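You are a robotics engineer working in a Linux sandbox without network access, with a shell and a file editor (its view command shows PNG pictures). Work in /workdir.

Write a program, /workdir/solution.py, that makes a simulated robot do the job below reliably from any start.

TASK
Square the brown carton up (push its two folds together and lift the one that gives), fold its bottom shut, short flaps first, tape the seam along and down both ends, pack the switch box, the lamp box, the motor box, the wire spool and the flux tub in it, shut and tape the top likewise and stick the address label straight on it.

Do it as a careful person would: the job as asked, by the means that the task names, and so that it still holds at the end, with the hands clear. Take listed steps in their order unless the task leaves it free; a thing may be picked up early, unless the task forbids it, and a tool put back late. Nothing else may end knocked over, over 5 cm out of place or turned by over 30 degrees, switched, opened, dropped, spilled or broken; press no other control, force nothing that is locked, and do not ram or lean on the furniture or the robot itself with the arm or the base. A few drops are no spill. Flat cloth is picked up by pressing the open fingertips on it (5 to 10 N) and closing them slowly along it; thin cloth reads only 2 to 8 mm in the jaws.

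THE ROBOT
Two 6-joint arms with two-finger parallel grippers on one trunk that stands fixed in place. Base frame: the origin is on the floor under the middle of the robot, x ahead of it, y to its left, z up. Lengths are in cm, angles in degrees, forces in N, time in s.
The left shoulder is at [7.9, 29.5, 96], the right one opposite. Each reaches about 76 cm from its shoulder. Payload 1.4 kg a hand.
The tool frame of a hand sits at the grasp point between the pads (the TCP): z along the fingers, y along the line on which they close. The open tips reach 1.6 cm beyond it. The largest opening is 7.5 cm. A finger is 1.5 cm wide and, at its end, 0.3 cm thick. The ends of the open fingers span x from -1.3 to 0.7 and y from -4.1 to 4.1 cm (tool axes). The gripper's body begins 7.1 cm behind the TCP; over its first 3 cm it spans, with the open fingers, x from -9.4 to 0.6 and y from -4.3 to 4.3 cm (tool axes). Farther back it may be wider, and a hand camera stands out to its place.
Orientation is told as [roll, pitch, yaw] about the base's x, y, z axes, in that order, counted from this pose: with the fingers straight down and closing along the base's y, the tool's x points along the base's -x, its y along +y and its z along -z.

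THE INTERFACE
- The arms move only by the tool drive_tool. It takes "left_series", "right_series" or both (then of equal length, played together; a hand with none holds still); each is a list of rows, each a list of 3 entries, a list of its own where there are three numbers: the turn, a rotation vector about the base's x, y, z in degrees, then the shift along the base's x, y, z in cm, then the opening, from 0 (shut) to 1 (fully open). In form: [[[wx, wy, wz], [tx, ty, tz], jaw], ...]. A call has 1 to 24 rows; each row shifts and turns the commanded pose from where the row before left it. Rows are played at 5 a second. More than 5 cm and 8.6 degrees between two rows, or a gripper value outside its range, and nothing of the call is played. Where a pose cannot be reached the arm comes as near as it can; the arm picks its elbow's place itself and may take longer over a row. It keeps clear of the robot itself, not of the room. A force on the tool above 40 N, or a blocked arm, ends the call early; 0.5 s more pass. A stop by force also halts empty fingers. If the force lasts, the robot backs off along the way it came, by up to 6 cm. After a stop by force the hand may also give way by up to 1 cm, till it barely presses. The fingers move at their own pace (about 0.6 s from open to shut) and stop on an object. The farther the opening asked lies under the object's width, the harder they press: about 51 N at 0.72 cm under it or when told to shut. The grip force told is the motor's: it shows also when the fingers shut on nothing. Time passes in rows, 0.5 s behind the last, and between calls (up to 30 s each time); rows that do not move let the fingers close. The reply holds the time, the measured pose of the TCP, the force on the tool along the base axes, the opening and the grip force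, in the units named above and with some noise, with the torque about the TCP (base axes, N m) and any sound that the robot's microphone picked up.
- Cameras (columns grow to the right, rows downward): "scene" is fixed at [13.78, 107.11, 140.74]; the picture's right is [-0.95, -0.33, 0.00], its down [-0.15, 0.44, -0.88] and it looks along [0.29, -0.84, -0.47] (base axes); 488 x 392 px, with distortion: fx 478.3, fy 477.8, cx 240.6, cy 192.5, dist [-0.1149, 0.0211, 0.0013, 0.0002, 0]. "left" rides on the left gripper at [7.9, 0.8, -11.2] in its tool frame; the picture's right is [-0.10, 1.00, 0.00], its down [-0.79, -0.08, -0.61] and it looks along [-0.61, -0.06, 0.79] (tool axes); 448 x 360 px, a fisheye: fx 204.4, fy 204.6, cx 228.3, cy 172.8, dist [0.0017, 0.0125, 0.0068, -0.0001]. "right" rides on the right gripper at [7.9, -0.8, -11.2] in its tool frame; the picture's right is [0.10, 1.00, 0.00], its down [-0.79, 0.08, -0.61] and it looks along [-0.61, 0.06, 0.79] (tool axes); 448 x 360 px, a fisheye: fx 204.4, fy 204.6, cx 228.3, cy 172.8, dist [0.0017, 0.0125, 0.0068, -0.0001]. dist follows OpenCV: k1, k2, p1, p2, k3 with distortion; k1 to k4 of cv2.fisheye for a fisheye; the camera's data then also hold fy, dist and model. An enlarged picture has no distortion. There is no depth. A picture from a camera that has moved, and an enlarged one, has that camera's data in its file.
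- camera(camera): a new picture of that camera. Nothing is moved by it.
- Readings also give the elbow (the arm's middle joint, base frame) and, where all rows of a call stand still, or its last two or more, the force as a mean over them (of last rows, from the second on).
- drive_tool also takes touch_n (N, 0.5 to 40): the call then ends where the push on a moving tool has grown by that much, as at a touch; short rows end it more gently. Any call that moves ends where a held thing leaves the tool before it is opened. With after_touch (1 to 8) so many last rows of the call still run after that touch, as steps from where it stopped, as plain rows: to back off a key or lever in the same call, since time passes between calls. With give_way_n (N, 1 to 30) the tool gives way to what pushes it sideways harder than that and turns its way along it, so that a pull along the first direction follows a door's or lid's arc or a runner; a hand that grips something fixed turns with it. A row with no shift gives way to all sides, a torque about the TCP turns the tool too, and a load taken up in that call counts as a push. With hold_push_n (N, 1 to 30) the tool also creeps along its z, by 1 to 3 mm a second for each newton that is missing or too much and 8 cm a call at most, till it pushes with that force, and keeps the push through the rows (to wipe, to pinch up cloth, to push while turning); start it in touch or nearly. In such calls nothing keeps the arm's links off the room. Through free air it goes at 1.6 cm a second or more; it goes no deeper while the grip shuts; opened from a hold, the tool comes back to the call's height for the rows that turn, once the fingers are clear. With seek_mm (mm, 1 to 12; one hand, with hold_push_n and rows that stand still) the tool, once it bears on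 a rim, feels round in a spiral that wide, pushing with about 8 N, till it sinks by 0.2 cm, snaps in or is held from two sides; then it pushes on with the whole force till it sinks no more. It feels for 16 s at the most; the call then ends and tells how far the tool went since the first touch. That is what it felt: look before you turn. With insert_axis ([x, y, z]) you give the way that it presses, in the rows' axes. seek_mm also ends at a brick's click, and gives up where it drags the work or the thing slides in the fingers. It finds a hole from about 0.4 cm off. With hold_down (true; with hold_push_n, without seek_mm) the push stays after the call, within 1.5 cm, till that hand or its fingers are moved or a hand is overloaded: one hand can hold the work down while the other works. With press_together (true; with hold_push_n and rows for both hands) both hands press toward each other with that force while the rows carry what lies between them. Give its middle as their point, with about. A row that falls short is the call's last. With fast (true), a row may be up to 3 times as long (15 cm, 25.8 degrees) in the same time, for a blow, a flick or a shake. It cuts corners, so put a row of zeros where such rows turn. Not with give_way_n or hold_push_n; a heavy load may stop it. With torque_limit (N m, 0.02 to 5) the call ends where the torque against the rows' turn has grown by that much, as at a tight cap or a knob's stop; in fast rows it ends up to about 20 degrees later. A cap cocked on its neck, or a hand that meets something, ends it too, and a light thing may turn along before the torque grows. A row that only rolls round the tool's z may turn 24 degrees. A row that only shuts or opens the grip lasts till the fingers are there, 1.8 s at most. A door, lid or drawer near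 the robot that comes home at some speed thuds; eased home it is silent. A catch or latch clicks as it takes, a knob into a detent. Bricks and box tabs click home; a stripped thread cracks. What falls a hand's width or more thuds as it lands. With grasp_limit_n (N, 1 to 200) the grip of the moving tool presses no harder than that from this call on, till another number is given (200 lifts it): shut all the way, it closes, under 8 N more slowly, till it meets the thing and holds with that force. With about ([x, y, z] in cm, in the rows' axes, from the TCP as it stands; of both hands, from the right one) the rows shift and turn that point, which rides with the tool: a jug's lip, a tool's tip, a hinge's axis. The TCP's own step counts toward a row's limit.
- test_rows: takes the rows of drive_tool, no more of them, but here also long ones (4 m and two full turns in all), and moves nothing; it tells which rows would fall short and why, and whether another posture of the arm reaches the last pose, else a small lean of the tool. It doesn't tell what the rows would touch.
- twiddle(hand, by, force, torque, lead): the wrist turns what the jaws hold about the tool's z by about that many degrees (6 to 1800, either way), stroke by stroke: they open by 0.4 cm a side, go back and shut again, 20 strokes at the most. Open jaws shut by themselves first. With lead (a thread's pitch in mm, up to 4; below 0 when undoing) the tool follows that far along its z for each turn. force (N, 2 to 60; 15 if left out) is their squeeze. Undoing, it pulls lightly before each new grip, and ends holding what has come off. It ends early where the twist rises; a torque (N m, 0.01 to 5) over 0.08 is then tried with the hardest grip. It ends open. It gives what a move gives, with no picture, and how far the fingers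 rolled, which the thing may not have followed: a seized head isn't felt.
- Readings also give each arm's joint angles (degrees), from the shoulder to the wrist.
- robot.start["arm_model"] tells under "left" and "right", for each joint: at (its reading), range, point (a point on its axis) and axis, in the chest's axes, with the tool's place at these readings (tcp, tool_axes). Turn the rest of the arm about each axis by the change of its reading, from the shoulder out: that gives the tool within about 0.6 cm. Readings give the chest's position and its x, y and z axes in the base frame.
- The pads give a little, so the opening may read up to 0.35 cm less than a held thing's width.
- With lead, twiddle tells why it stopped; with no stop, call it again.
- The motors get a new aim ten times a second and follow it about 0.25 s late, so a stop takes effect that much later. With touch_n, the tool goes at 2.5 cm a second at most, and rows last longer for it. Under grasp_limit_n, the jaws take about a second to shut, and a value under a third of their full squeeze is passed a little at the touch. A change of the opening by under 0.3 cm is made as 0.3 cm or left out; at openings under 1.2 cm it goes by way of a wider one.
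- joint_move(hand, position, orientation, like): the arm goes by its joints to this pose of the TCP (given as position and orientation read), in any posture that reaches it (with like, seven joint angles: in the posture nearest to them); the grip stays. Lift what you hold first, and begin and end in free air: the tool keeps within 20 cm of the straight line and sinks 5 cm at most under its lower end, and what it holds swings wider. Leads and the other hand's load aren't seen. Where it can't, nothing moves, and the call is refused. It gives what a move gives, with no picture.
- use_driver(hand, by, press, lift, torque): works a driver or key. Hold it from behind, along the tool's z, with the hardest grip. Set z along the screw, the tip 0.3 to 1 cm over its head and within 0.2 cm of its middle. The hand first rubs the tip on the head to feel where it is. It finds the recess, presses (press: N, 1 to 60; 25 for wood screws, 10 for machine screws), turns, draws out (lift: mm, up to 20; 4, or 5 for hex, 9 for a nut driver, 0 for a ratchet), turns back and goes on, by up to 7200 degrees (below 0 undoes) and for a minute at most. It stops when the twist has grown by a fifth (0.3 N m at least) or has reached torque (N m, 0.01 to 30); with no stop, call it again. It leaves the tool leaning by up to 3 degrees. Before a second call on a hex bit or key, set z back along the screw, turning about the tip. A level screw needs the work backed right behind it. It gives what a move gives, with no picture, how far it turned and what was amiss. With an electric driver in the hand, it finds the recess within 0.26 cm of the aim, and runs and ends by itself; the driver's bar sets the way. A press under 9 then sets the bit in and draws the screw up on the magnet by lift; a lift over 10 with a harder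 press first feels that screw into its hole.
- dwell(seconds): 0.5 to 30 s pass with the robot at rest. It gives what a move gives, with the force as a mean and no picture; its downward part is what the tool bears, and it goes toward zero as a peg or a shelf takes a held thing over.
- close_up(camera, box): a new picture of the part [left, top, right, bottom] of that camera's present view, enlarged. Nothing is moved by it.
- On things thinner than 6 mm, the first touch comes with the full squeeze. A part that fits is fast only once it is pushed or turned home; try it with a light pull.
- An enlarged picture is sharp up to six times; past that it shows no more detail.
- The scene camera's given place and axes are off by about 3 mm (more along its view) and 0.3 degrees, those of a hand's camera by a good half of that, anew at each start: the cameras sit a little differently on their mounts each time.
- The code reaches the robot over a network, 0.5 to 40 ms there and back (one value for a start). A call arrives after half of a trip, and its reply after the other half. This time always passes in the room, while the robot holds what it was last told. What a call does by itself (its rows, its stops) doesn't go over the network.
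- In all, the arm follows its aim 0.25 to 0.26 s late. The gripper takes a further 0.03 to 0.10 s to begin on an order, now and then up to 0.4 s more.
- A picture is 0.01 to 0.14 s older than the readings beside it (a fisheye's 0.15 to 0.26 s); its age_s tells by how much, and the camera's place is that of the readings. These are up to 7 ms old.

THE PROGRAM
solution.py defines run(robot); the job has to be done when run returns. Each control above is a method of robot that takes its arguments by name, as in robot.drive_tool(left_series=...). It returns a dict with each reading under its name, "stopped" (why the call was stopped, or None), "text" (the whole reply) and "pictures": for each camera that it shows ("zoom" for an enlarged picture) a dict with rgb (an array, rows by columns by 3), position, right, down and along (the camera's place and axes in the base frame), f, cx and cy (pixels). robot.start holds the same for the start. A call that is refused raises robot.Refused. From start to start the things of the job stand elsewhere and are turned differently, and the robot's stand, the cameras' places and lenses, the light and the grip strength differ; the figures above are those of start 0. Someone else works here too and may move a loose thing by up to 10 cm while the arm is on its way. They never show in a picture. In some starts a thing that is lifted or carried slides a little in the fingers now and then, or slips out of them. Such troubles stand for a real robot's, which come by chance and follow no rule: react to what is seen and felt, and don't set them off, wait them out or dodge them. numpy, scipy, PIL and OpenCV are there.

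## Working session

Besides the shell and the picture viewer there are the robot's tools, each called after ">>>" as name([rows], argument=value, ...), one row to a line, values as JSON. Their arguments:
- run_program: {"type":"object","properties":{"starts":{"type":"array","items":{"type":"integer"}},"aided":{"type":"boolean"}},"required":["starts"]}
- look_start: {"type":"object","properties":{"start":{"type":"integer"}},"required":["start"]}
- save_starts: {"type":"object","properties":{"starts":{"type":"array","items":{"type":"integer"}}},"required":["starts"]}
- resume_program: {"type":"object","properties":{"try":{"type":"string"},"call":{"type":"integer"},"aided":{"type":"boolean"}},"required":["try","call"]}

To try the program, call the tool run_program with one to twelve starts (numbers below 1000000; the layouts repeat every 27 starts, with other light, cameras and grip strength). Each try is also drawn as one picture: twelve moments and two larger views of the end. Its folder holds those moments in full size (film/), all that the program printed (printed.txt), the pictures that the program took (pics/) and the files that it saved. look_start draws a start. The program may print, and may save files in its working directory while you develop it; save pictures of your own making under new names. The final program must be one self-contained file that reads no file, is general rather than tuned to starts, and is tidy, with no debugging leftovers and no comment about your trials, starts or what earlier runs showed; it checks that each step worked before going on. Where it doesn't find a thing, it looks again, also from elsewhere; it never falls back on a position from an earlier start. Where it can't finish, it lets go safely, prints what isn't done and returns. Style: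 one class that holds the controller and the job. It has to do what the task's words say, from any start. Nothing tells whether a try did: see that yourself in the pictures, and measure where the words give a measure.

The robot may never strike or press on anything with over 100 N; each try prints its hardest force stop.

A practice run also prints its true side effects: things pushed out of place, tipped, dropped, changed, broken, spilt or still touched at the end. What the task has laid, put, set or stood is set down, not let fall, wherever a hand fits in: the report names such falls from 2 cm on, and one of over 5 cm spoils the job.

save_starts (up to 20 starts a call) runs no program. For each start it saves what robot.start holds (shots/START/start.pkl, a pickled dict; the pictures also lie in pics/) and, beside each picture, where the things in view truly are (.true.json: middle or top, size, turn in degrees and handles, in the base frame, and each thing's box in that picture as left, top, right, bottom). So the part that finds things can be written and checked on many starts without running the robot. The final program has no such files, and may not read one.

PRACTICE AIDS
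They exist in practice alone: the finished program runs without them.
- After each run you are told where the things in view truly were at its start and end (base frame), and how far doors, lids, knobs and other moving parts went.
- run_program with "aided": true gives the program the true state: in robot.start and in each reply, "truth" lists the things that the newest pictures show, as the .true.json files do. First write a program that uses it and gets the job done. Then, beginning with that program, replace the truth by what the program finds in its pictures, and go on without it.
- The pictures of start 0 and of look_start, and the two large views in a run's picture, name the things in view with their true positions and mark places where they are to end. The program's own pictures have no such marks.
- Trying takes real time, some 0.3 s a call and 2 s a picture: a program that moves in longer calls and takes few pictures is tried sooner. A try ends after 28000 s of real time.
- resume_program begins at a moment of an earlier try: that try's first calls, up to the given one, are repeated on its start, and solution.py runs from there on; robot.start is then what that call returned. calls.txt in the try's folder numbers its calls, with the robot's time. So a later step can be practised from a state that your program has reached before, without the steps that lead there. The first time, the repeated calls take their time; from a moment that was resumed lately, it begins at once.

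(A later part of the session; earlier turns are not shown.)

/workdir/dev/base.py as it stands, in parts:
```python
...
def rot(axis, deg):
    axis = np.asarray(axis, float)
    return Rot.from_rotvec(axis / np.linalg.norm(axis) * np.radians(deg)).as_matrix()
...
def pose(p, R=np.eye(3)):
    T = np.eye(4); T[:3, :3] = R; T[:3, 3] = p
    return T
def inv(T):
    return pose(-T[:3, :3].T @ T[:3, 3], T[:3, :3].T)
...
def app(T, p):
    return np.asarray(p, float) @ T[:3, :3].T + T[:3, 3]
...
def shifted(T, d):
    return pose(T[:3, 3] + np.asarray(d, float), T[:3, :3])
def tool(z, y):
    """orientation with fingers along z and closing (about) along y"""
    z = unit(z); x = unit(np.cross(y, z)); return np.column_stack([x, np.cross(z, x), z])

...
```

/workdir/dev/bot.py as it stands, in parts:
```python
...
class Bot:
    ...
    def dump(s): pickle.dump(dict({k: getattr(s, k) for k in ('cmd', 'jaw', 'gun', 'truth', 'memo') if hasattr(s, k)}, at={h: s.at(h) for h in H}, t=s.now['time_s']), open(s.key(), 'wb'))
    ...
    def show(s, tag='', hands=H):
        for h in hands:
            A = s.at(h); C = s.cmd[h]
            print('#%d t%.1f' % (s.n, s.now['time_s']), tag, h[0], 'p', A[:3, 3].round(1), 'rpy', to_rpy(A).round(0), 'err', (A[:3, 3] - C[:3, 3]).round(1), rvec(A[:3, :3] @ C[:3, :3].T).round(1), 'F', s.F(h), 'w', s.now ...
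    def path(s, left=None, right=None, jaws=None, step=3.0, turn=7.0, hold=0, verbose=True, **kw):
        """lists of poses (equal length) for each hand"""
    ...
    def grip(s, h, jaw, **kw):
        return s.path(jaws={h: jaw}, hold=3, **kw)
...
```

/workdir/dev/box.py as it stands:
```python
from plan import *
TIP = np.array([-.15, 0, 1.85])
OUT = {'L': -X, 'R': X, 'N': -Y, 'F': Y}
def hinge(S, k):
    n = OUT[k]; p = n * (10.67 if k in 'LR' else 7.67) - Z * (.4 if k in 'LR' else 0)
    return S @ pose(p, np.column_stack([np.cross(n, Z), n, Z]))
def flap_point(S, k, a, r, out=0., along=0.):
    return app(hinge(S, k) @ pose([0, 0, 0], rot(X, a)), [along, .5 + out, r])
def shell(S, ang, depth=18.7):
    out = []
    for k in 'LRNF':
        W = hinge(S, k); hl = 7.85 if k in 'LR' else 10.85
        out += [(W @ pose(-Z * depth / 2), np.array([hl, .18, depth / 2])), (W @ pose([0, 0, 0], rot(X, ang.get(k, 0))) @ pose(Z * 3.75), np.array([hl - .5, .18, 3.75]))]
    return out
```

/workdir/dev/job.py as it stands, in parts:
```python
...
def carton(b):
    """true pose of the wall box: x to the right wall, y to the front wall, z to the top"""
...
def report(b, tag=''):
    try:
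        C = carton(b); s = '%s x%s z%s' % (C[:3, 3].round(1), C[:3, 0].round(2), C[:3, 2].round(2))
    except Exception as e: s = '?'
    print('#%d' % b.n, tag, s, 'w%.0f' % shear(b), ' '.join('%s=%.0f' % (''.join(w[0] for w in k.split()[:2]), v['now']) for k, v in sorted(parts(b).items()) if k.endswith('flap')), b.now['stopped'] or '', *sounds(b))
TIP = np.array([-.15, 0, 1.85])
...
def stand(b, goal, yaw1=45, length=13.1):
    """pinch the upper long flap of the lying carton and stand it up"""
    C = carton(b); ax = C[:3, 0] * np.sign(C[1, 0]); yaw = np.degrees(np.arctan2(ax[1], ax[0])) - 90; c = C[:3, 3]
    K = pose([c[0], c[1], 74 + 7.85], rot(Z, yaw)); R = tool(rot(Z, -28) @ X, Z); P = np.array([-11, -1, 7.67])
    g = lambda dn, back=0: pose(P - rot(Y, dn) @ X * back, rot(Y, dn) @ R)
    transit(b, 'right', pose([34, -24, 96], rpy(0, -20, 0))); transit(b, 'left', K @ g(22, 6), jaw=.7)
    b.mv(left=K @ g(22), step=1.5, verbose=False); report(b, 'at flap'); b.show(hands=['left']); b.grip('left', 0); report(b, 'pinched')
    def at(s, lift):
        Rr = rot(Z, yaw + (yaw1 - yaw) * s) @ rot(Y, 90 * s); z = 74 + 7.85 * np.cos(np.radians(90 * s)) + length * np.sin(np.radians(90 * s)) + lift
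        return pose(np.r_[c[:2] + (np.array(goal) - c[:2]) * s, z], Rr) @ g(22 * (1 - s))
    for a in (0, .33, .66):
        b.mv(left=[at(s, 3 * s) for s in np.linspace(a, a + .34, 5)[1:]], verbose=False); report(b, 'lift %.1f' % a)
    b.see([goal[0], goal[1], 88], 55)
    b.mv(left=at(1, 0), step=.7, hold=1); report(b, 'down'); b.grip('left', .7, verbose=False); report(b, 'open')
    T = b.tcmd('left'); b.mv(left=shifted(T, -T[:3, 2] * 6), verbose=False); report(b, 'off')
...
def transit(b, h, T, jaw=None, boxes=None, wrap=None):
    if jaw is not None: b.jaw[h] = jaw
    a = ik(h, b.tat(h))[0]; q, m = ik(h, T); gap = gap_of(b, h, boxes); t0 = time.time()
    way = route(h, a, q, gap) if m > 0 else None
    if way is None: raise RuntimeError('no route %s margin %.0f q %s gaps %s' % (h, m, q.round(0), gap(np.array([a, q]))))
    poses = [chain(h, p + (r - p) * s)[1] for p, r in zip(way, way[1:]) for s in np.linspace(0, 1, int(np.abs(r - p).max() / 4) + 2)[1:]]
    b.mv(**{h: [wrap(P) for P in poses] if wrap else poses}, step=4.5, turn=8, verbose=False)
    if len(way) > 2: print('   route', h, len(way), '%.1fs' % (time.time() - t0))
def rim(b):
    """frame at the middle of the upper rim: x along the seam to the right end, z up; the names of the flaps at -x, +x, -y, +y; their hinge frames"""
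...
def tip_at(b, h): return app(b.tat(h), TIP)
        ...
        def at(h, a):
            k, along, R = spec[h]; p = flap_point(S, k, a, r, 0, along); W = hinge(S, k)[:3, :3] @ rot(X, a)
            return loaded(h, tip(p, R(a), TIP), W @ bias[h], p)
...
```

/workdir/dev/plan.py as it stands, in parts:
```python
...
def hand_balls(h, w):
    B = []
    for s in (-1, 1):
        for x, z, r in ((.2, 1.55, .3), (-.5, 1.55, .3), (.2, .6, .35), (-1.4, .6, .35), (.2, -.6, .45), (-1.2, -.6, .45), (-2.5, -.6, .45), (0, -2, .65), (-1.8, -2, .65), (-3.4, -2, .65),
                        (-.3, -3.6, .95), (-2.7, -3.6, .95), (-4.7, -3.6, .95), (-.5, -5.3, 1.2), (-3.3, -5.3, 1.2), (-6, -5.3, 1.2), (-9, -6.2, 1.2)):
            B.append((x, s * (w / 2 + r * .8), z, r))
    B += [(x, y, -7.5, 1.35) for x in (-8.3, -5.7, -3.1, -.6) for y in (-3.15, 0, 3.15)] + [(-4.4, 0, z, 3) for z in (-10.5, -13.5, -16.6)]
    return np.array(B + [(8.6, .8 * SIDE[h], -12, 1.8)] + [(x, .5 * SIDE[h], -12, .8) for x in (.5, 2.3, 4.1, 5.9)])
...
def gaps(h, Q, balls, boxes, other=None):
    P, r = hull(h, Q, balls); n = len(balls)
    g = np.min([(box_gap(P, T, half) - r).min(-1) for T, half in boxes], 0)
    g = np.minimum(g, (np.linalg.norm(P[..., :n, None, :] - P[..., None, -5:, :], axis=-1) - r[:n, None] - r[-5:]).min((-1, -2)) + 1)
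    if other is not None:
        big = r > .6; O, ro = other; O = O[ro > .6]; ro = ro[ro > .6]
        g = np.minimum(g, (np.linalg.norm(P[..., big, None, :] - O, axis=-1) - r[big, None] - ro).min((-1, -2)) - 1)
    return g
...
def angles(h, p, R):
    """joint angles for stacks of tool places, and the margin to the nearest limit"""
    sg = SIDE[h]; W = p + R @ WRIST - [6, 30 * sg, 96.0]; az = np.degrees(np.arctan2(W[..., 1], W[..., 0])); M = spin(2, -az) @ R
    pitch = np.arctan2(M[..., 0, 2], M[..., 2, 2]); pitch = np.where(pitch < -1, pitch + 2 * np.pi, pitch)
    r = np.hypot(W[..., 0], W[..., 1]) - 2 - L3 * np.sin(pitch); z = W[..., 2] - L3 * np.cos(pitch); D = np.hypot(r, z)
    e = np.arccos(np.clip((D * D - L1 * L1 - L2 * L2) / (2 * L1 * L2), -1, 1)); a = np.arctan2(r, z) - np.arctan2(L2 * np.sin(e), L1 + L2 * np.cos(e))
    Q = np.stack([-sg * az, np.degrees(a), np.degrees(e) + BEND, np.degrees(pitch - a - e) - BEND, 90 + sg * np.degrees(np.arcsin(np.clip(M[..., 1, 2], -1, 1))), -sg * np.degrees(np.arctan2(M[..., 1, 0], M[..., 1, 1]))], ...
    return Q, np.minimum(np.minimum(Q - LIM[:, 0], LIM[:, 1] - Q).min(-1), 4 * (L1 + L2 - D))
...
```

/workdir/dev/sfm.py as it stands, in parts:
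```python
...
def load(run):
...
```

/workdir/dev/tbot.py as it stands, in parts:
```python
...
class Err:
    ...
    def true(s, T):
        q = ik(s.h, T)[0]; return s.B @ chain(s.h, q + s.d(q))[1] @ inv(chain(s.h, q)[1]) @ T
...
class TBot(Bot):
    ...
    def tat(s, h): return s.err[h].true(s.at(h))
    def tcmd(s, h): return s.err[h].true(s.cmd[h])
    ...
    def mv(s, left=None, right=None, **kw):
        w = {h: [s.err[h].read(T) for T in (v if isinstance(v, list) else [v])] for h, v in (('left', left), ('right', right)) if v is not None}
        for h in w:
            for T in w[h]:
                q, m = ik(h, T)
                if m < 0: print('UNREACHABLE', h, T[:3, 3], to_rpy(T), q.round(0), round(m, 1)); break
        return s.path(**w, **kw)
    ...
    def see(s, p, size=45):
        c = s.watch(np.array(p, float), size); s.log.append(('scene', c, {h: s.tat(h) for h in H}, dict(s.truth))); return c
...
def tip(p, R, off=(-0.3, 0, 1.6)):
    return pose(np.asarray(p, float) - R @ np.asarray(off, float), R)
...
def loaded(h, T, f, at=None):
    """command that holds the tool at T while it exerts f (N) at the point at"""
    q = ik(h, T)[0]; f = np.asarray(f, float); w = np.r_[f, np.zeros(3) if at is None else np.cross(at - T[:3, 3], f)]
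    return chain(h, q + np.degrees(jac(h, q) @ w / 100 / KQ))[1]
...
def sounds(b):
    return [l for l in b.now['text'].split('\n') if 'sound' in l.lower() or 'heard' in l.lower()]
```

```bash
cd /workdir; cat >> dev/job.py <<'E'
def heading(yaw, head, dn, roll):
    return tool(rot(Z, yaw + head) @ rot(Y, dn) @ X, Z) @ rot(Z, roll)
def tilt_of(b, S):
    C = carton(b); return np.degrees(np.arctan2(-C[:3, 2] @ S[:3, 1], -C[2, 2]))
def tip_over(b, F=4., foot=-9.35, dyaw=0., lead=(13.3, 16.7)):
    S, _ = rim(b); yaw = np.degrees(np.arctan2(S[1, 0], S[0, 0])); G = pose([S[0, 3], S[1, 3], 74], rot(Z, yaw))
    R = {'left': heading(yaw, -60, 26, 180), 'right': heading(yaw, 70, 42, 330)}; at = {'left': (0, lead[0]), 'right': (-15.7, lead[1])}
    def K(th): s = min(th / 48, 1); return G @ pose([0, 0, 0], rot(Z, dyaw * s)) @ pose([0, 7.85 + (foot - 7.85) * s, 0], rot(X, -th))
    def pin(h, th, gap, f):
        k = K(th); n = k[:3, 1] * SIDE[h]; p = app(k, [0, *at[h]]) + n * (.3 + gap); return loaded(h, tip(p, R[h], TIP), -n * f, p)
    def tell(tag):
        C = carton(b); print('#%d' % b.n, tag, 'tilt %.0f' % tilt_of(b, S), app(inv(G), C[:3, 3]).round(1), 'yaw %.0f' % np.degrees(np.arctan(C[1, 0] / C[0, 0])), *[app(inv(C), tip_at(b, h)).round(1) for h in H], b.now['stopped'] or '', *sounds(b))
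    for h in H: transit(b, h, pin(h, 0, 2.5, 0), jaw=0)
    b.mv(**{h: pin(h, 0, 0, 0) for h in H}, step=1, verbose=False); tell('touch')
    a0 = 0
    for a in (0, 8, 16, 24, 32, 40, 48, 54):
        b.mv(**{h: [pin(h, x, 0, F if a < 50 else 0) for x in np.linspace(a0, a, 3)[1:]] for h in H}, step=1, verbose=False); tell(a); a0 = a
    b.see(G[:3, 3] + Z * 10, 55)
    b.mv(right=shifted(b.tcmd('right'), -G[:3, 1] * 4 + Z * 4), verbose=False); tell('right off')
    for a in (60, 66, 72, 78, 84, 90):
        E = app(K(a), [0, 0, 18.7]); back = np.interp(a, [54, 84, 90], [4.5, 2, -1.5]); p = E + R['left'][:, 2] * back - Z * (.8 + .25 * back); p[2] = max(p[2], 75.6)
        b.mv(left=tip(p, R['left'], TIP), step=.8, verbose=False); tell(a); print('      ', p.round(1), tip_at(b, 'left').round(1), b.F('left'))
    b.see(G[:3, 3] + Z * 10, 55)
E
cat > solution.py <<'E'
import sys; sys.path.insert(0,'/workdir/dev')
from job import *
def run(robot):
    b=TBot(robot,1)
    b.mv(**{h:shifted(b.tat(h),[0,3*SIDE[h],3]) for h in H},verbose=False)
    b.see([45,2,85],55)
    tip_over(b)
    b.dump()
E
```

```text
(no output)
```

>>> resume_program(try="059_start1", call=222, aided=true)

```text
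start 1: the program ran to its end; ended at 357 s after 23 calls; force stops 0; side effects: parcel goods was pushed out of place; picture: runs/063_start1/film.png
truly, at the start (base frame, cm): brown carton middle [52.3, 15.6, 74.2], turned -91.0 degrees; switch box middle [48.6, 40.3, 75.6], turned -82.0 degrees; brown carton inside top [47.3, 15.6, 81.8], turned -91.0 degrees; lamp box middle [56.7, 44.7, 75.7], turned 7.0 degrees; motor box middle [56.8, 37.1, 76.1], turned 2.0 degrees; wire spool middle [40.8, 43.7, 75.8], turned 95.0 degrees; flux tub middle [41.6, 35.7, 76.3], turned -85.0 degrees; address label middle [60.3, -36.1, 81.5], turned -87.0 degrees; brown carton back bottom flap middle [42.8, 0.7, 75.1], turned to 0.0 degrees (shut 90.0, open 0.0); brown carton front bottom flap middle [42.9, 15.7, 74.2], turned to 0.0 degrees (shut 90.0, open 0.0); brown carton left bottom flap middle [43.3, 18.7, 74.8], turned to 0.0 degrees (shut 90.0, open 0.0); brown carton back wall middle [52.1, 0.6, 75.1], turned to 178.0 degrees (shut 90.0, open 0.0); brown carton left wall middle [52.3, 18.6, 74.8], turned to 2.0 degrees (shut 90.0, open 0.0); order tray middle [49.1, 40.3, 74.6], turned -85.0 degrees; blue tape gun middle [51.7, -18.1, 76.9], turned 11.0 degrees; brown carton back top flap middle [61.5, 0.5, 75.1], turned to 0.0 degrees (shut 90.0, open 0.0)
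truly, at the end (base frame, cm): brown carton middle [46.5, 4.7, 89.5], turned -28.0 degrees; switch box middle [48.7, 51.7, 75.6], turned -81.0 degrees; brown carton inside top [48.8, 9.1, 81.9], turned -28.0 degrees; lamp box middle [56.6, 58.8, 75.7], turned 5.0 degrees; motor box middle [56.1, 54.8, 76.1], turned 3.0 degrees; wire spool middle [40.9, 54.9, 75.8], turned 96.0 degrees; flux tub middle [41.7, 47.5, 76.3], turned -73.0 degrees; address label middle [60.3, -36.1, 81.5], turned -87.0 degrees; brown carton back bottom flap middle [49.2, 9.6, 78.0], turned to 90.1 degrees (shut 90.0, open 0.0); brown carton left bottom flap middle [42.9, 12.5, 81.9], turned to 90.0 degrees (shut 90.0, open 0.0); brown carton back wall middle [46.6, 4.7, 74.2], turned to 90.6 degrees (shut 90.0, open 0.0); brown carton front bottom flap middle [49.1, 9.6, 85.7], turned to 90.3 degrees (shut 90.0, open 0.0); brown carton right bottom flap middle [55.1, 6.1, 81.8], turned to 90.0 degrees (shut 90.0, open 0.0); brown carton front top flap middle [42.1, -3.6, 89.5], turned to 1.3 degrees (shut 90.0, open 0.0); brown carton left wall middle [37.1, 9.7, 81.8], turned to 89.4 degrees (shut 90.0, open 0.0); brown carton back top flap middle [42.2, -3.6, 74.2], turned to 1.1 degrees (shut 90.0, open 0.0)
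truly, parts that move: brown carton back bottom flap turns from 90 (shut) to 0 (open) degrees: 0 at the start, 0 to 90.2 on the way, 90.1 at the end; brown carton front bottom flap turns from 90 (shut) to 0 (open) degrees: 0 at the start, 0 to 90.3 on the way, 90.3 at the end; brown carton left bottom flap turns from 90 (shut) to 0 (open) degrees: 0 at the start, 0 to 90 on the way, 90 at the end; brown carton back wall turns from 90 (shut) to 0 (open) degrees: 178 at the start, 90.6 to 178 on the way, 90.6 at the end; brown carton left wall turns from 90 (shut) to 0 (open) degrees: 2 at the start, 2 to 89.4 on the way, 89.4 at the end; brown carton back top flap turns from 90 (shut) to 0 (open) degrees: 0 at the start, -1 to 1.3 on the way, 1.1 at the end; brown carton front top flap turns from 90 (shut) to 0 (open) degrees: 1.4 at the start, 1.3 to 1.4 on the way, 1.3 at the end; brown carton left top flap turns from 90 (shut) to 0 (open) degrees: 0 at the start, 0 to 0 on the way, 0 at the end
   route right 3 4.7s
#6 touch tilt 0 [ 0.   0.  13.1] yaw -31 [ 0.  -8.2  0.1] [ 0.1  8.3 -3.6] 
#7 0 tilt 0 [ 0.  -0.2 13.2] yaw -30 [-0.1 -7.9 -0. ] [ 0.   7.5 -4.1] 
#8 8 tilt 6 [-0.3 -1.2 13.9] yaw -31 [ 0.2 -7.9 -0.1] [ 0.1  7.6 -4.1] 
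#9 16 tilt 17 [-0.2 -2.1 14.9] yaw -30 [ 0.2 -8.  -0.3] [ 0.1  7.6 -3.6] 
#10 24 tilt 27 [-0.4 -3.  15.3] yaw -29 [ 0.4 -8.  -0.4] [ 0.2  7.7 -3.2] 
#11 32 tilt 35 [-0.4 -3.8 15.4] yaw -29 [ 0.3 -8.  -0.5] [ 0.2  7.7 -3.3] 
#12 40 tilt 42 [-0.4 -4.6 15.2] yaw -30 [ 0.3 -8.1 -0.4] [ 0.2  7.7 -3.3] 
#13 48 tilt 47 [-0.3 -5.2 14.7] yaw -29 [ 0.3 -8.1 -0.4] [ 0.2  7.7 -3.3] 
#14 54 tilt 53 [-0.1 -4.2 14.1] yaw -28 [ 0.3 -9.  -0.6] [ 0.1  7.8 -3.9] 
#16 right off tilt 53 [-0.1 -4.2 14.1] yaw -29 [ 0.3 -9.1 -0.6] [-0.1 12.9 -3.5] 
#17 60 tilt 62 [ 0.6 -2.5 13. ] yaw -31 [ 1.1 -9.5 -2.1] [-0.5 15.1 -0.5] 
       [49.1  4.7 79.8] [49.1  4.8 79.6] [-5.5 -0.3  1.7]
#18 66 tilt 69 [ 0.5 -1.1 11.9] yaw -31 [ 1.  -9.4 -3. ] [-0.5 16.5  2.3] 
       [49.6  5.9 78.4] [49.7  6.  78.2] [-4.  -0.1  0.4]
#19 72 tilt 76 [ 0.4  0.  10.7] yaw -30 [ 1.  -9.3 -3.8] [-0.5 17.6  5. ] 
       [50.   7.  76.9] [49.9  7.  76.6] [-0.1  0.   0.6]
#20 78 tilt 81 [0.2 1.2 9.6] yaw -30 [ 0.9 -9.2 -4.5] [-0.4 18.3  7.6] 
       [50.2  7.9 75.6] [50.2  7.9 75.2] [-4.7 -1.1  0.1]
#21 84 tilt 82 [0.1 1.5 9.4] yaw -29 [ 0.9 -8.8 -5.1] [-0.4 18.4  8.3] 
       [50.4  8.6 75.6] [50.4  8.7 75.3] [-3.2 -0.9  0.2]
#22 90 tilt 90 [-0.4  2.4  7.8] yaw -28 [ 0.2 -6.3 -8.1] [-0.2 18.7 11.6] 
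       [50.5 11.8 75.6] [50.5 11.7 75.6] [-1.6  0.6 -0.1]
```

View /workdir/runs/063_start1/film.png

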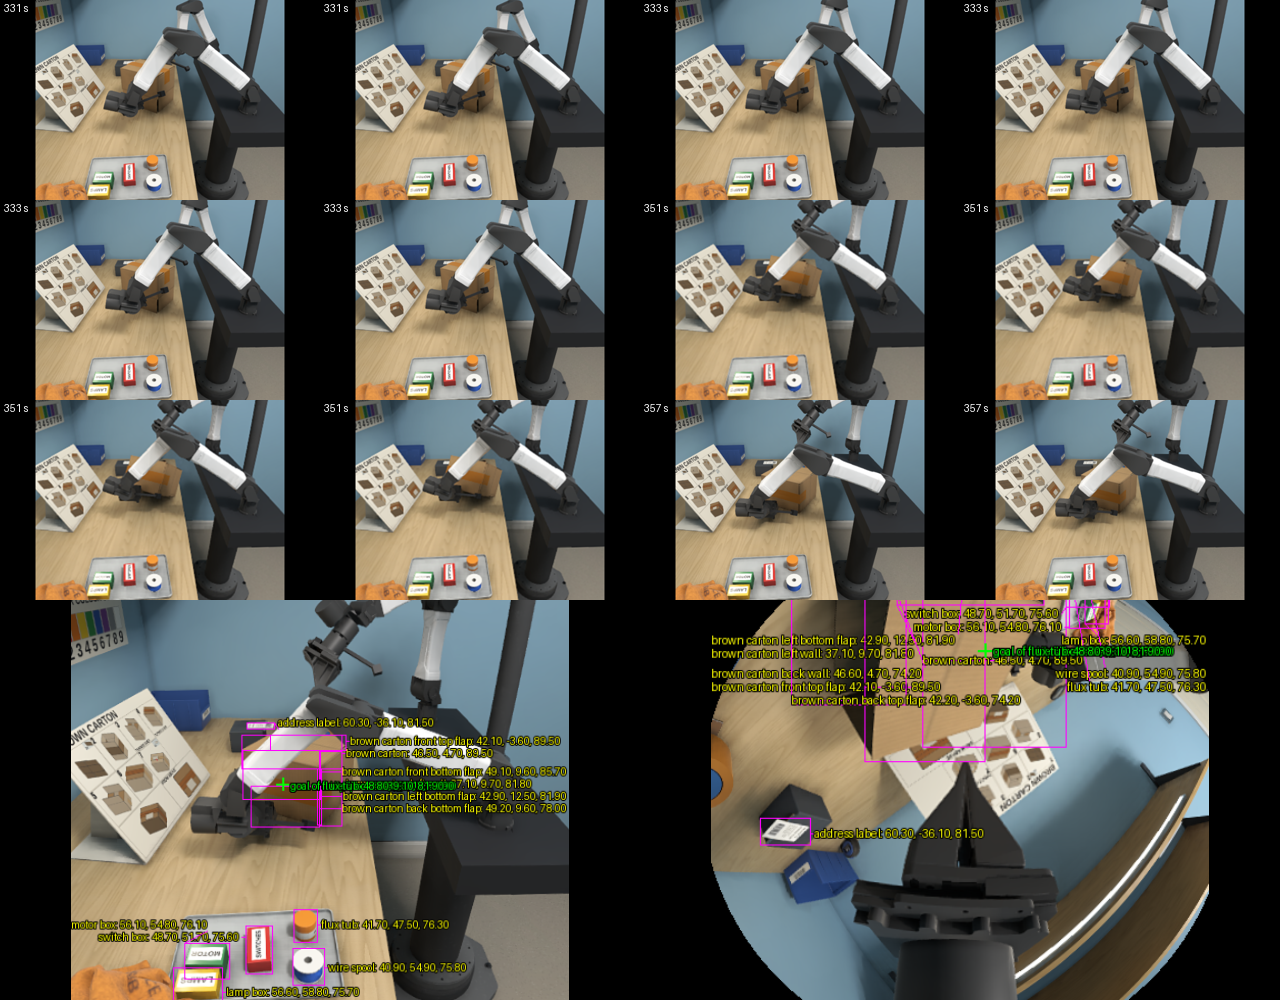

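```bash
cd /workdir; cat >> dev/job.py <<'E'
def upright(b, goal, yaw1, along=0, off=45, dn=22, length=5.95):
    C = carton(b); o = C[:3, 2]; yaw = np.degrees(np.arctan2(o[1], o[0])) + 90; c = C[:2, 3]; print('lying', c, yaw)
    def K(s, lift=0):
        a = 90 * s; z = 74 + 7.85 * np.cos(np.radians(a)) + length * np.sin(np.radians(a)) + lift
        return pose(np.r_[c + (np.array(goal) - c) * s, z], rot(Z, yaw + (yaw1 - yaw) * s) @ rot(X, 90 - a))
    R = tool([np.sin(np.radians(off)), 0, -np.cos(np.radians(off))], Y); P = np.array([along, 7.67, 13.1 - 1.3])
    def g(s, back=0): Rr = rot(X, -dn * (1 - s)) @ R; return pose(P - Rr[:, 2] * back, Rr)
    transit(b, 'right', pose([34, -28, 96], rpy(0, -20, 0))); transit(b, 'left', K(0) @ g(0, 6), jaw=.7)
    b.mv(left=K(0) @ g(0), step=1.5, verbose=False); report(b, 'at flap'); b.show(hands=['left']); b.grip('left', 0); report(b, 'pinched')
    for a in (0, .33, .66):
        b.mv(left=[K(s, 2 * s) @ g(s) for s in np.linspace(a, a + .34, 5)[1:]], verbose=False); report(b, 'lift %.1f' % a)
    b.see([goal[0], goal[1], 88], 55)
    b.mv(left=K(1) @ g(1), step=.7, hold=1); report(b, 'down'); b.grip('left', .5, verbose=False); report(b, 'open')
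    T = b.tcmd('left'); b.mv(left=shifted(T, -T[:3, 2] * 5), verbose=False); report(b, 'off')
E
cat > solution.py <<'E'
import sys; sys.path.insert(0,'/workdir/dev')
from job import *
def run(robot):
    b=TBot(robot,1)
    b.mv(left=shifted(b.tat('left'),[0,3,6]),verbose=False)
    b.see([45,2,85],55); report(b)
    upright(b,(44,2),-40)
    b.see([45,2,85],55); report(b)
    b.dump()
E
tail -2 runs/063_start1/calls.txt
```

```text
244 356.4 s drive_tool
245 356.5 s close_up
```

>>> resume_program(try="063_start1", call=245, aided=true)

```text
start 1: the program ran to its end; ended at 382 s after 16 calls; force stops 0; side effects: parcel goods was pushed out of place; picture: runs/064_start1/film.png
truly, at the start (base frame, cm): brown carton middle [52.3, 15.6, 74.2], turned -91.0 degrees; switch box middle [48.6, 40.3, 75.6], turned -82.0 degrees; brown carton inside top [47.3, 15.6, 81.8], turned -91.0 degrees; lamp box middle [56.7, 44.7, 75.7], turned 7.0 degrees; motor box middle [56.8, 37.1, 76.1], turned 2.0 degrees; wire spool middle [40.8, 43.7, 75.8], turned 95.0 degrees; flux tub middle [41.6, 35.7, 76.3], turned -85.0 degrees; address label middle [60.3, -36.1, 81.5], turned -87.0 degrees; brown carton back bottom flap middle [42.8, 0.7, 75.1], turned to 0.0 degrees (shut 90.0, open 0.0); brown carton front bottom flap middle [42.9, 15.7, 74.2], turned to 0.0 degrees (shut 90.0, open 0.0); brown carton left bottom flap middle [43.3, 18.7, 74.8], turned to 0.0 degrees (shut 90.0, open 0.0); brown carton back wall middle [52.1, 0.6, 75.1], turned to 178.0 degrees (shut 90.0, open 0.0); brown carton left wall middle [52.3, 18.6, 74.8], turned to 2.0 degrees (shut 90.0, open 0.0); order tray middle [49.1, 40.3, 74.6], turned -85.0 degrees;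 blue tape gun middle [51.7, -18.1, 76.9], turned 11.0 degrees; brown carton back top flap middle [61.5, 0.5, 75.1], turned to 0.0 degrees (shut 90.0, open 0.0)
truly, at the end (base frame, cm): brown carton middle [49.1, 8.2, 79.7], turned -40.0 degrees; switch box middle [48.7, 51.7, 75.6], turned -81.0 degrees; lamp box middle [56.6, 58.8, 75.7], turned 5.0 degrees; motor box middle [56.1, 54.8, 76.1], turned 3.0 degrees; wire spool middle [40.9, 54.9, 75.8], turned 96.0 degrees; flux tub middle [41.7, 47.5, 76.3], turned -73.0 degrees; address label middle [60.3, -36.1, 81.5], turned -87.0 degrees; brown carton front top flap middle [49.1, 8.2, 89.1], turned to -0.6 degrees (shut 90.0, open 0.0); brown carton left top flap middle [36.0, 9.1, 88.7], turned to 0.0 degrees (shut 90.0, open 0.0); brown carton back top flap middle [39.4, -3.7, 89.1], turned to 1.1 degrees (shut 90.0, open 0.0); brown carton right top flap middle [52.5, -4.6, 88.7], turned to 0.0 degrees (shut 90.0, open 0.0); brown carton left wall middle [36.0, 9.1, 79.7], turned to 89.4 degrees (shut 90.0, open 0.0); blue tape gun middle [38.4, -30.7, 76.9], turned -75.0 degrees; brown carton front bottom flap middle [46.7, 5.3, 74.2], turned to 90.2 degrees (shut 90.0, open 0.0); brown carton back wall middle [39.4, -3.7, 79.7], turned to 90.6 degrees (shut 90.0, open 0.0); brown carton right wall middle [52.4, -4.6, 79.7], turned to 89.4 degrees (shut 90.0, open 0.0)
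truly, parts that move: brown carton back bottom flap turns from 90 (shut) to 0 (open) degrees: 0 at the start, 0 to 90.2 on the way, 90 at the end; brown carton front bottom flap turns from 90 (shut) to 0 (open) degrees: 0 at the start, 0 to 90.3 on the way, 90.2 at the end; brown carton left bottom flap turns from 90 (shut) to 0 (open) degrees: 0 at the start, 0 to 90 on the way, 89.9 at the end; brown carton back wall turns from 90 (shut) to 0 (open) degrees: 178 at the start, 90.6 to 178 on the way, 90.6 at the end; brown carton left wall turns from 90 (shut) to 0 (open) degrees: 2 at the start, 2 to 89.4 on the way, 89.4 at the end; brown carton back top flap turns from 90 (shut) to 0 (open) degrees: 0 at the start, -1 to 1.3 on the way, 1.1 at the end; brown carton front top flap turns from 90 (shut) to 0 (open) degrees: 1.4 at the start, -15.6 to 1.4 on the way, -0.6 at the end; brown carton left top flap turns from 90 (shut) to 0 (open) degrees: 0 at the start, 0 to 0 on the way, 0 at the end
STATE nearest 0 0.12449489742785544
#3  [46.5  4.7 81.8] x[ 0.88 -0.47 -0.  ] z[-0.47 -0.88 -0.  ] w89 bb=90 bt=1 fb=90 ft=1 lb=90 lt=0 
lying [46.54  4.69] -27.867253775567477
   route left 4 13.9s
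#7 at flap [46.5  4.7 81.8] x[ 0.88 -0.47 -0.  ] z[-0.47 -0.88 -0.  ] w89 bt=1 fb=90 ft=1 lb=90 lt=0 
#7 t372  l [41.  -5.8 89.3] [ 74. -15. -70.] e [-0.  -0.  -0.2] [ 0. -0.  0.] F [ 0.5 -1.2  0.2] w 5.25 
#8 t374  l [41.  -5.2 91.1] [ 78. -12. -70.] e [0.  0.5 1.6] [ 4. -2.  1.] F [ 1.2 -2.8  3.1] w 0.28 
#8 pinched [46.4  5.  81.9] x[ 0.89 -0.46 -0.  ] z[-0.46 -0.89  0.01] w89 bt=1 fb=90 ft=-16 lb=90 lt=0 
#9 lift 0.0 [45.   2.3 83.6] x[ 0.84 -0.54 -0.  ] z[-0.42 -0.65  0.63] w89 bb=90 bt=1 fb=90 ft=-4 lb=90 lt=0 
#10 lift 0.3 [43.9  2.3 83.6] x[ 0.8  -0.59 -0.01] z[-0.26 -0.38  0.89] w89 bb=90 bt=1 fb=90 ft=-4 lb=90 lt=0 
#11 lift 0.7 [44.1  2.7 80.9] x[ 0.76 -0.64 -0.  ] z[-0.06 -0.07  1.  ] w89 bb=90 bt=1 fb=90 ft=-4 lb=90 lt=0 
#13 t379  l [48.8  8.2 91.7] [  1. -45. -40.] e [-0.2  0.3 -0. ] [1. 0. 0.] F [ 0.9 -0.3  1. ] w 0.24 
#13 down [44.1  2.2 79.9] x[ 0.77 -0.64  0.01] z[-0.02 -0.01  1.  ] w89 bt=1 fb=90 ft=-0 lb=90 lt=0 rt=0 
#14 open [44.2  2.3 79.7] x[ 0.77 -0.64 -0.  ] z[ 0. -0.  1.] w89 bt=1 fb=90 ft=-1 lb=90 lt=0 rt=0 
#15 off [44.2  2.3 79.7] x[ 0.77 -0.64 -0.  ] z[ 0. -0.  1.] w89 bt=1 fb=90 ft=-1 lb=90 lt=0 rt=0 
#16  [44.2  2.3 79.7] x[ 0.77 -0.64 -0.  ] z[-0. -0.  1.] w89 bt=1 fb=90 ft=-1 lt=0 rt=0
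```

```bash
cd /workdir; cat > t.py <<'E'
import sys,json; sys.path.insert(0,'/workdir/dev')
from base import *
import glob
for n in range(27):
    t={}
    for f in glob.glob('shots/%d/pics/000_*.true.json'%n):
        t.update({k['name']:k for k in json.load(open(f))['things']})
    if n==0:
        for k in ('order tray','switch box','lamp box','motor box','wire spool','flux tub','address label','label feeder','blue tape gun'): print(t[k])
    if 'order tray' not in t: print(n,'no tray'); continue
    T=pose(t['order tray']['centre'],rot(Z,t['order tray']['yaw']))
    s=''
    for k in ('switch box','lamp box','motor box','wire spool','flux tub'):
        if k in t:
            p=app(inv(T),t[k]['centre']); s+=' %s %5.1f,%5.1f/%4.0f d%.0f'%(k[:2],p[0],p[1],(t[k]['yaw']-t['order tray']['yaw']+90)%180-90,np.hypot(t[k]['centre'][0]-6,t[k]['centre'][1]-30))
    print('%2d'%n,'%.0f,%.0f/%.0f'%(*T[:2,3],t['order tray']['yaw']),s, t['switch box']['size'] if 'switch box' in t else '')
E
python3 t.py
```

```text
{'name': 'order tray', 'centre': [53.4, 26.2, 74.6], 'size': [17.0, 26.0, 1.2], 'yaw': -88.0, 'tilt': 0, 'foot_top_z': [74.0, 75.2], 'box': [199, 121, 292, 224]}
{'name': 'switch box', 'centre': [52.9, 26.2, 75.6], 'size': [7.0, 3.6, 2.4], 'yaw': -85.0, 'tilt': 0, 'foot_top_z': [74.4, 76.8], 'box': [233, 170, 269, 197]}
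{'name': 'lamp box', 'centre': [61.2, 30.3, 75.7], 'size': [6.0, 3.8, 2.6], 'yaw': 4.0, 'tilt': 0, 'foot_top_z': [74.4, 77.0], 'box': [260, 194, 280, 221]}
{'name': 'motor box', 'centre': [61.0, 22.7, 76.1], 'size': [5.6, 4.0, 3.4], 'yaw': -1.0, 'tilt': 0, 'foot_top_z': [74.4, 77.8], 'box': [228, 198, 248, 226]}
{'name': 'wire spool', 'centre': [45.2, 29.8, 75.8], 'size': [4.6, 4.4, 2.8], 'yaw': 92.0, 'tilt': 0, 'foot_top_z': [74.4, 77.2], 'box': [256, 137, 279, 165]}
{'name': 'flux tub', 'centre': [45.8, 21.8, 76.3], 'size': [3.8, 3.8, 3.8], 'yaw': -88.0, 'tilt': 0, 'foot_top_z': [74.4, 78.2], 'box': [217, 146, 238, 174]}
{'name': 'address label', 'centre': [52.0, -51.2, 81.5], 'size': [5.6, 9.0, 0.0], 'yaw': -97.0, 'tilt': 0, 'foot_top_z': [81.4, 81.6], 'box': [-4, 203, 20, 224]}Traceback (most recent call last):
  File "/workdir/t.py", line 9, in <module>
    for k in ('order tray','switch box','lamp box','motor box','wire spool','flux tub','address label','label feeder','blue tape gun'): print(t[k])
                                                                                                                                              ~^^^
KeyError: 'label feeder'
```

```bash
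cd /workdir; sed -i '/if n==0:/,+1d' t.py; python3 t.py
```

```text
 0 53,26/-88  sw  -0.0, -0.5/   3 d47 la  -3.8,  7.9/ -88 d55 mo   3.8,  7.5/  87 d55 wi  -3.9, -8.1/   0 d39 fl   4.1, -7.7/   0 d41 [7.0, 3.6, 2.4]
 1 49,40/-85  sw  -0.0, -0.5/   3 d44 la  -3.7,  8.0/ -88 d53 mo   3.9,  7.4/  87 d51 wi  -4.1, -8.0/   0 d37 fl   3.9, -7.9/   0 d36 [7.0, 3.6, 2.4]
 2 41,47/107  sw  -0.1, -0.5/   3 d40 la  -3.8,  8.0/ -88 d31 mo   3.8,  7.5/  87 d32 wi  -4.0, -8.0/   0 d47 fl   4.0, -7.8/   0 d47 [7.0, 3.6, 2.4]
3 no tray
4 no tray
5 no tray
 6 49,37/-98  sw  -0.0, -0.5/   3 d43 la  -3.8,  8.1/ -88 d53 mo   3.9,  7.4/  87 d50 wi  -4.0, -7.9/   0 d38 fl   3.9, -7.8/   0 d35 [7.0, 3.6, 2.4]
7 no tray
 8 40,41/-90  sw   0.0, -0.5/   3 d35 la  -3.8,  8.0/ -88 d44 mo   3.8,  7.5/  87 d42 wi  -4.0, -8.0/   0 d30 fl   4.0, -7.8/   0 d27 [7.0, 3.6, 2.4]
9 no tray
10 no tray
11 no tray
12 50,40/-90  sw   0.0, -0.5/   3 d45 la  -3.8,  8.0/ -88 d54 mo   3.8,  7.5/  87 d52 wi  -4.0, -8.0/   0 d39 fl   4.0, -7.8/   0 d37 [7.0, 3.6, 2.4]
13 no tray
14 40,36/-90  sw   0.0, -0.5/   3 d34 la  -3.8,  8.0/ -88 d43 mo   3.8,  7.5/  87 d42 wi  -4.0, -8.0/   0 d28 fl   4.0, -7.8/   0 d26 [7.0, 3.6, 2.4]
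15 43,42/171  sw  -0.0, -0.5/   3 d39 la  -3.7,  8.0/ -88 d40 mo   3.9,  7.5/  87 d32 wi  -4.0, -8.0/   0 d46 fl   4.0, -7.9/   0 d40 [7.0, 3.6, 2.4]
16 49,36/-84  sw  -0.1, -0.5/   3 d43 la  -3.8,  8.0/ -88 d51 mo   3.8,  7.4/  87 d51 wi  -4.1, -8.0/   0 d35 fl   4.0, -7.9/   0 d35 [7.0, 3.6, 2.4]
17 40,36/-90  sw   0.0, -0.5/   3 d34 la  -3.8,  8.0/ -88 d43 mo   3.8,  7.5/  87 d42 wi  -4.0, -8.0/   0 d28 fl   4.0, -7.8/   0 d26 [7.0, 3.6, 2.4]
18 54,36/-90  sw   0.0, -0.5/   3 d48 la  -3.8,  8.0/ -88 d57 mo   3.8,  7.5/  87 d55 wi  -4.0, -8.0/   0 d41 fl   4.0, -7.8/   0 d40 [7.0, 3.6, 2.4]
19 45,40/-90  sw   0.0, -0.5/   3 d40 la  -3.8,  8.0/ -88 d49 mo   3.8,  7.5/  87 d47 wi  -4.0, -8.0/   0 d34 fl   4.0, -7.8/   0 d32 [7.0, 3.6, 2.4]
20 no tray
21 43,50/-1  sw   0.0, -0.5/   3 d42 la  -3.8,  7.9/ -88 d44 mo   3.8,  7.5/  87 d50 wi  -4.0, -8.1/   0 d35 fl   4.0, -7.8/   0 d43 [7.0, 3.6, 2.4]
22 55,40/-90  sw   0.0, -0.5/   3 d50 la  -3.8,  8.0/ -88 d59 mo   3.8,  7.5/  87 d57 wi  -4.0, -8.0/   0 d43 fl   4.0, -7.8/   0 d42 [7.0, 3.6, 2.4]
23 50,46/-90  sw   0.0, -0.5/   3 d46 la  -3.8,  8.0/ -88 d55 mo   3.8,  7.5/  87 d53 wi  -4.0, -8.0/   0 d41 fl   4.0, -7.8/   0 d38 [7.0, 3.6, 2.4]
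24 no tray
25 46,45/-76  sw  -0.0, -0.5/   3 d43 la  -3.8,  8.0/ -88 d51 mo   3.8,  7.5/  87 d50 wi  -3.9, -8.0/   0 d36 fl   4.0, -7.8/   0 d35 [7.0, 3.6, 2.4]
26 no tray
```

```bash
cd /workdir; cat > t12.py <<'E'
import sys; sys.path.insert(0,'/workdir/dev')
from job import *
import itertools
S=pose([44,2,85.3],rot(Z,-40)); h='left'; B=hand_balls(h,4.8)
for ang,rmax,zt in (({},0,76),({},12,76),({},12,77.2),({'R':-25},12,76),({'R':-25,'L':-25},12,76),({'R':-40,'L':-40},12,76)):
    bx=shell(S,ang,11.1); print(ang,rmax,zt)
    O=[(f,t,r) for f in range(-60,61,10) for t in range(-10,36,5) for r in range(-rmax,rmax+1,4)]
    Rs=np.array([S[:3,:3]@rpy(r,-t,f) if 0 else S[:3,:3]@rot(Z,f)@rot(Y,-t)@rot(X,r)@R0 for f,t,r in O])
    for y in (0,2.5,4.5):
        s='y%.1f'%y
        for x in (-3,-1.5,0,1.5,3,4.5,6,7.5):
            p=app(S,[x,y,0]); p[2]=zt; Q,m=angles(h,p-Rs@TIP,Rs); g=np.where(m>5,gaps(h,Q,B,bx),-9); i=g.argmax()
            s+=' | %4.1f %3d %2d %3d'%(g[i],*O[i])
        print(s)
E
python3 t12.py
```

```text
{} 0 76
y0.0 | -0.2 -10 20   0 | -0.2  10 10   0 | -0.3   0 35   0 | -0.2 -20 10   0 | -0.2  30 20   0 | -0.2 -20 30   0 | -0.1 -10 35   0 | -0.8   0 35   0
y2.5 | -0.2 -10 20   0 | -0.2   0 10   0 | -0.2 -60 10   0 | -0.2 -60 10   0 | -0.3 -60 10   0 | -0.3 -10 25   0 | -0.3 -10 35   0 | -0.8   0 35   0
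y4.5 | -0.2 -60  0   0 | -0.2 -60  0   0 | -0.2 -60  0   0 | -0.5 -60  0   0 | -0.7 -60  5   0 | -1.1 -60 20   0 | -1.1  40 30   0 | -1.2  30 30   0
{} 12 76
y0.0 | -0.2 -10 20   0 | -0.2   0 10  12 | -0.0 -20  5  -4 | -0.2 -20 10   4 | -0.2  30 20   0 | -0.2 -20 25   8 |  0.1 -20 35   8 | -0.8 -60 35  12
y2.5 | -0.2 -10 20   0 |  0.1 -30 -5   8 |  0.1 -30  0  12 | -0.0 -30  5  12 | -0.2 -60 15   8 |  0.1  30 35   4 | -0.2 -20 35  12 | -0.8 -10 35  12
y4.5 | -0.2 -10 10  12 | -0.2   0 10  12 | -0.2 -60 -5   4 | -0.2 -60  5   8 | -0.2 -60  5   8 | -0.5  20 35  12 | -0.3   0 35  12 | -0.8 -10 35  12
{} 12 77.2
y0.0 | -0.2 -10 20   0 | -0.0  30  0   8 |  0.0 -10  0   4 | -0.2 -20 10   4 | -0.2  30 20   0 | -0.2 -20 25   8 |  0.1 -20 35   8 | -0.8 -60 35  12
y2.5 | -0.0 -30 -10   4 |  0.1 -30 -5   8 |  0.1 -20  0   8 | -0.0 -30  5  12 | -0.2 -60 15   8 |  0.1  30 35   4 | -0.2 -20 35  12 | -0.8 -10 35  12
y4.5 | -0.2 -10 10  12 | -0.2   0 10  12 | -0.2 -60 -5   4 | -0.2 -60 -5   4 | -0.2 -60  5   8 | -0.5  20 35  12 | -0.3   0 35  12 | -0.8 -10 35  12
{'R': -25} 12 76
y0.0 | -0.2 -10 20   0 | -0.0  30  0   8 |  0.0 -10  0   4 | -0.1 -20 10   0 | -0.1  30 20   0 |  0.3  30 25  -4 |  0.4 -20 30   8 |  0.4  20 35 -12
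y2.5 |  0.2 -30 -10   4 |  0.2 -20 -10  12 |  0.1 -20  0   8 |  0.1 -30  5  12 | -0.0 -20 15   8 |  0.1  30 35   4 |  0.4 -10 30   4 |  0.3 -10 35  12
y4.5 | -0.2 -10 10  12 |  0.3 -20 -10  12 | -0.1   0  0  12 | -0.2 -60 -5   4 | -0.2 -60  5   8 | -0.4 -10 20  12 | -0.1   0 30  12 | -0.5   0 35  12
{'R': -25, 'L': -25} 12 76
y0.0 |  1.1  20 -5  12 |  1.2   0 -5   8 |  0.7 -10  5   0 |  0.4   0 10   4 |  0.2 -10 15  12 |  0.3  30 25  -4 |  0.4 -20 30   8 |  0.4  20 35 -12
y2.5 |  1.6 -10 -10   8 |  1.2   0 -5  12 |  0.6 -20  5   8 |  0.5 -20 10   8 |  0.4 -20 15  12 |  0.1  30 35   4 |  0.4 -10 30   4 |  0.3 -10 35  12
y4.5 |  0.3 -20 -10  12 |  0.3 -20 -10  12 |  0.2 -20  0  12 | -0.0   0 10  12 | -0.2 -60  5   8 | -0.4 -10 20  12 | -0.1   0 30  12 | -0.5   0 35  12
{'R': -40, 'L': -40} 12 76
y0.0 |  2.0  10 -5   8 |  1.5   0  0   4 |  1.2   0  5   0 |  0.6   0 10   0 |  0.4 -10 15   8 |  0.3  30 25  -4 |  0.7 -20 30   8 |  0.9 -10 35   8
y2.5 |  1.8 -10 -10   8 |  1.5 -10  0   8 |  1.1   0  5   8 |  0.7 -20 10  12 |  0.6 -20 15  12 |  0.5 -20 20  12 |  0.4  20 35   8 |  0.8 -10 35   8
y4.5 |  0.3 -20 -10  12 |  0.3 -20 -10  12 |  0.2 -20  0  12 | -0.0   0 10  12 | -0.2 -60  5   8 | -0.4 -10 20  12 | -0.0   0 30  12 | -0.0   0 35  12
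```

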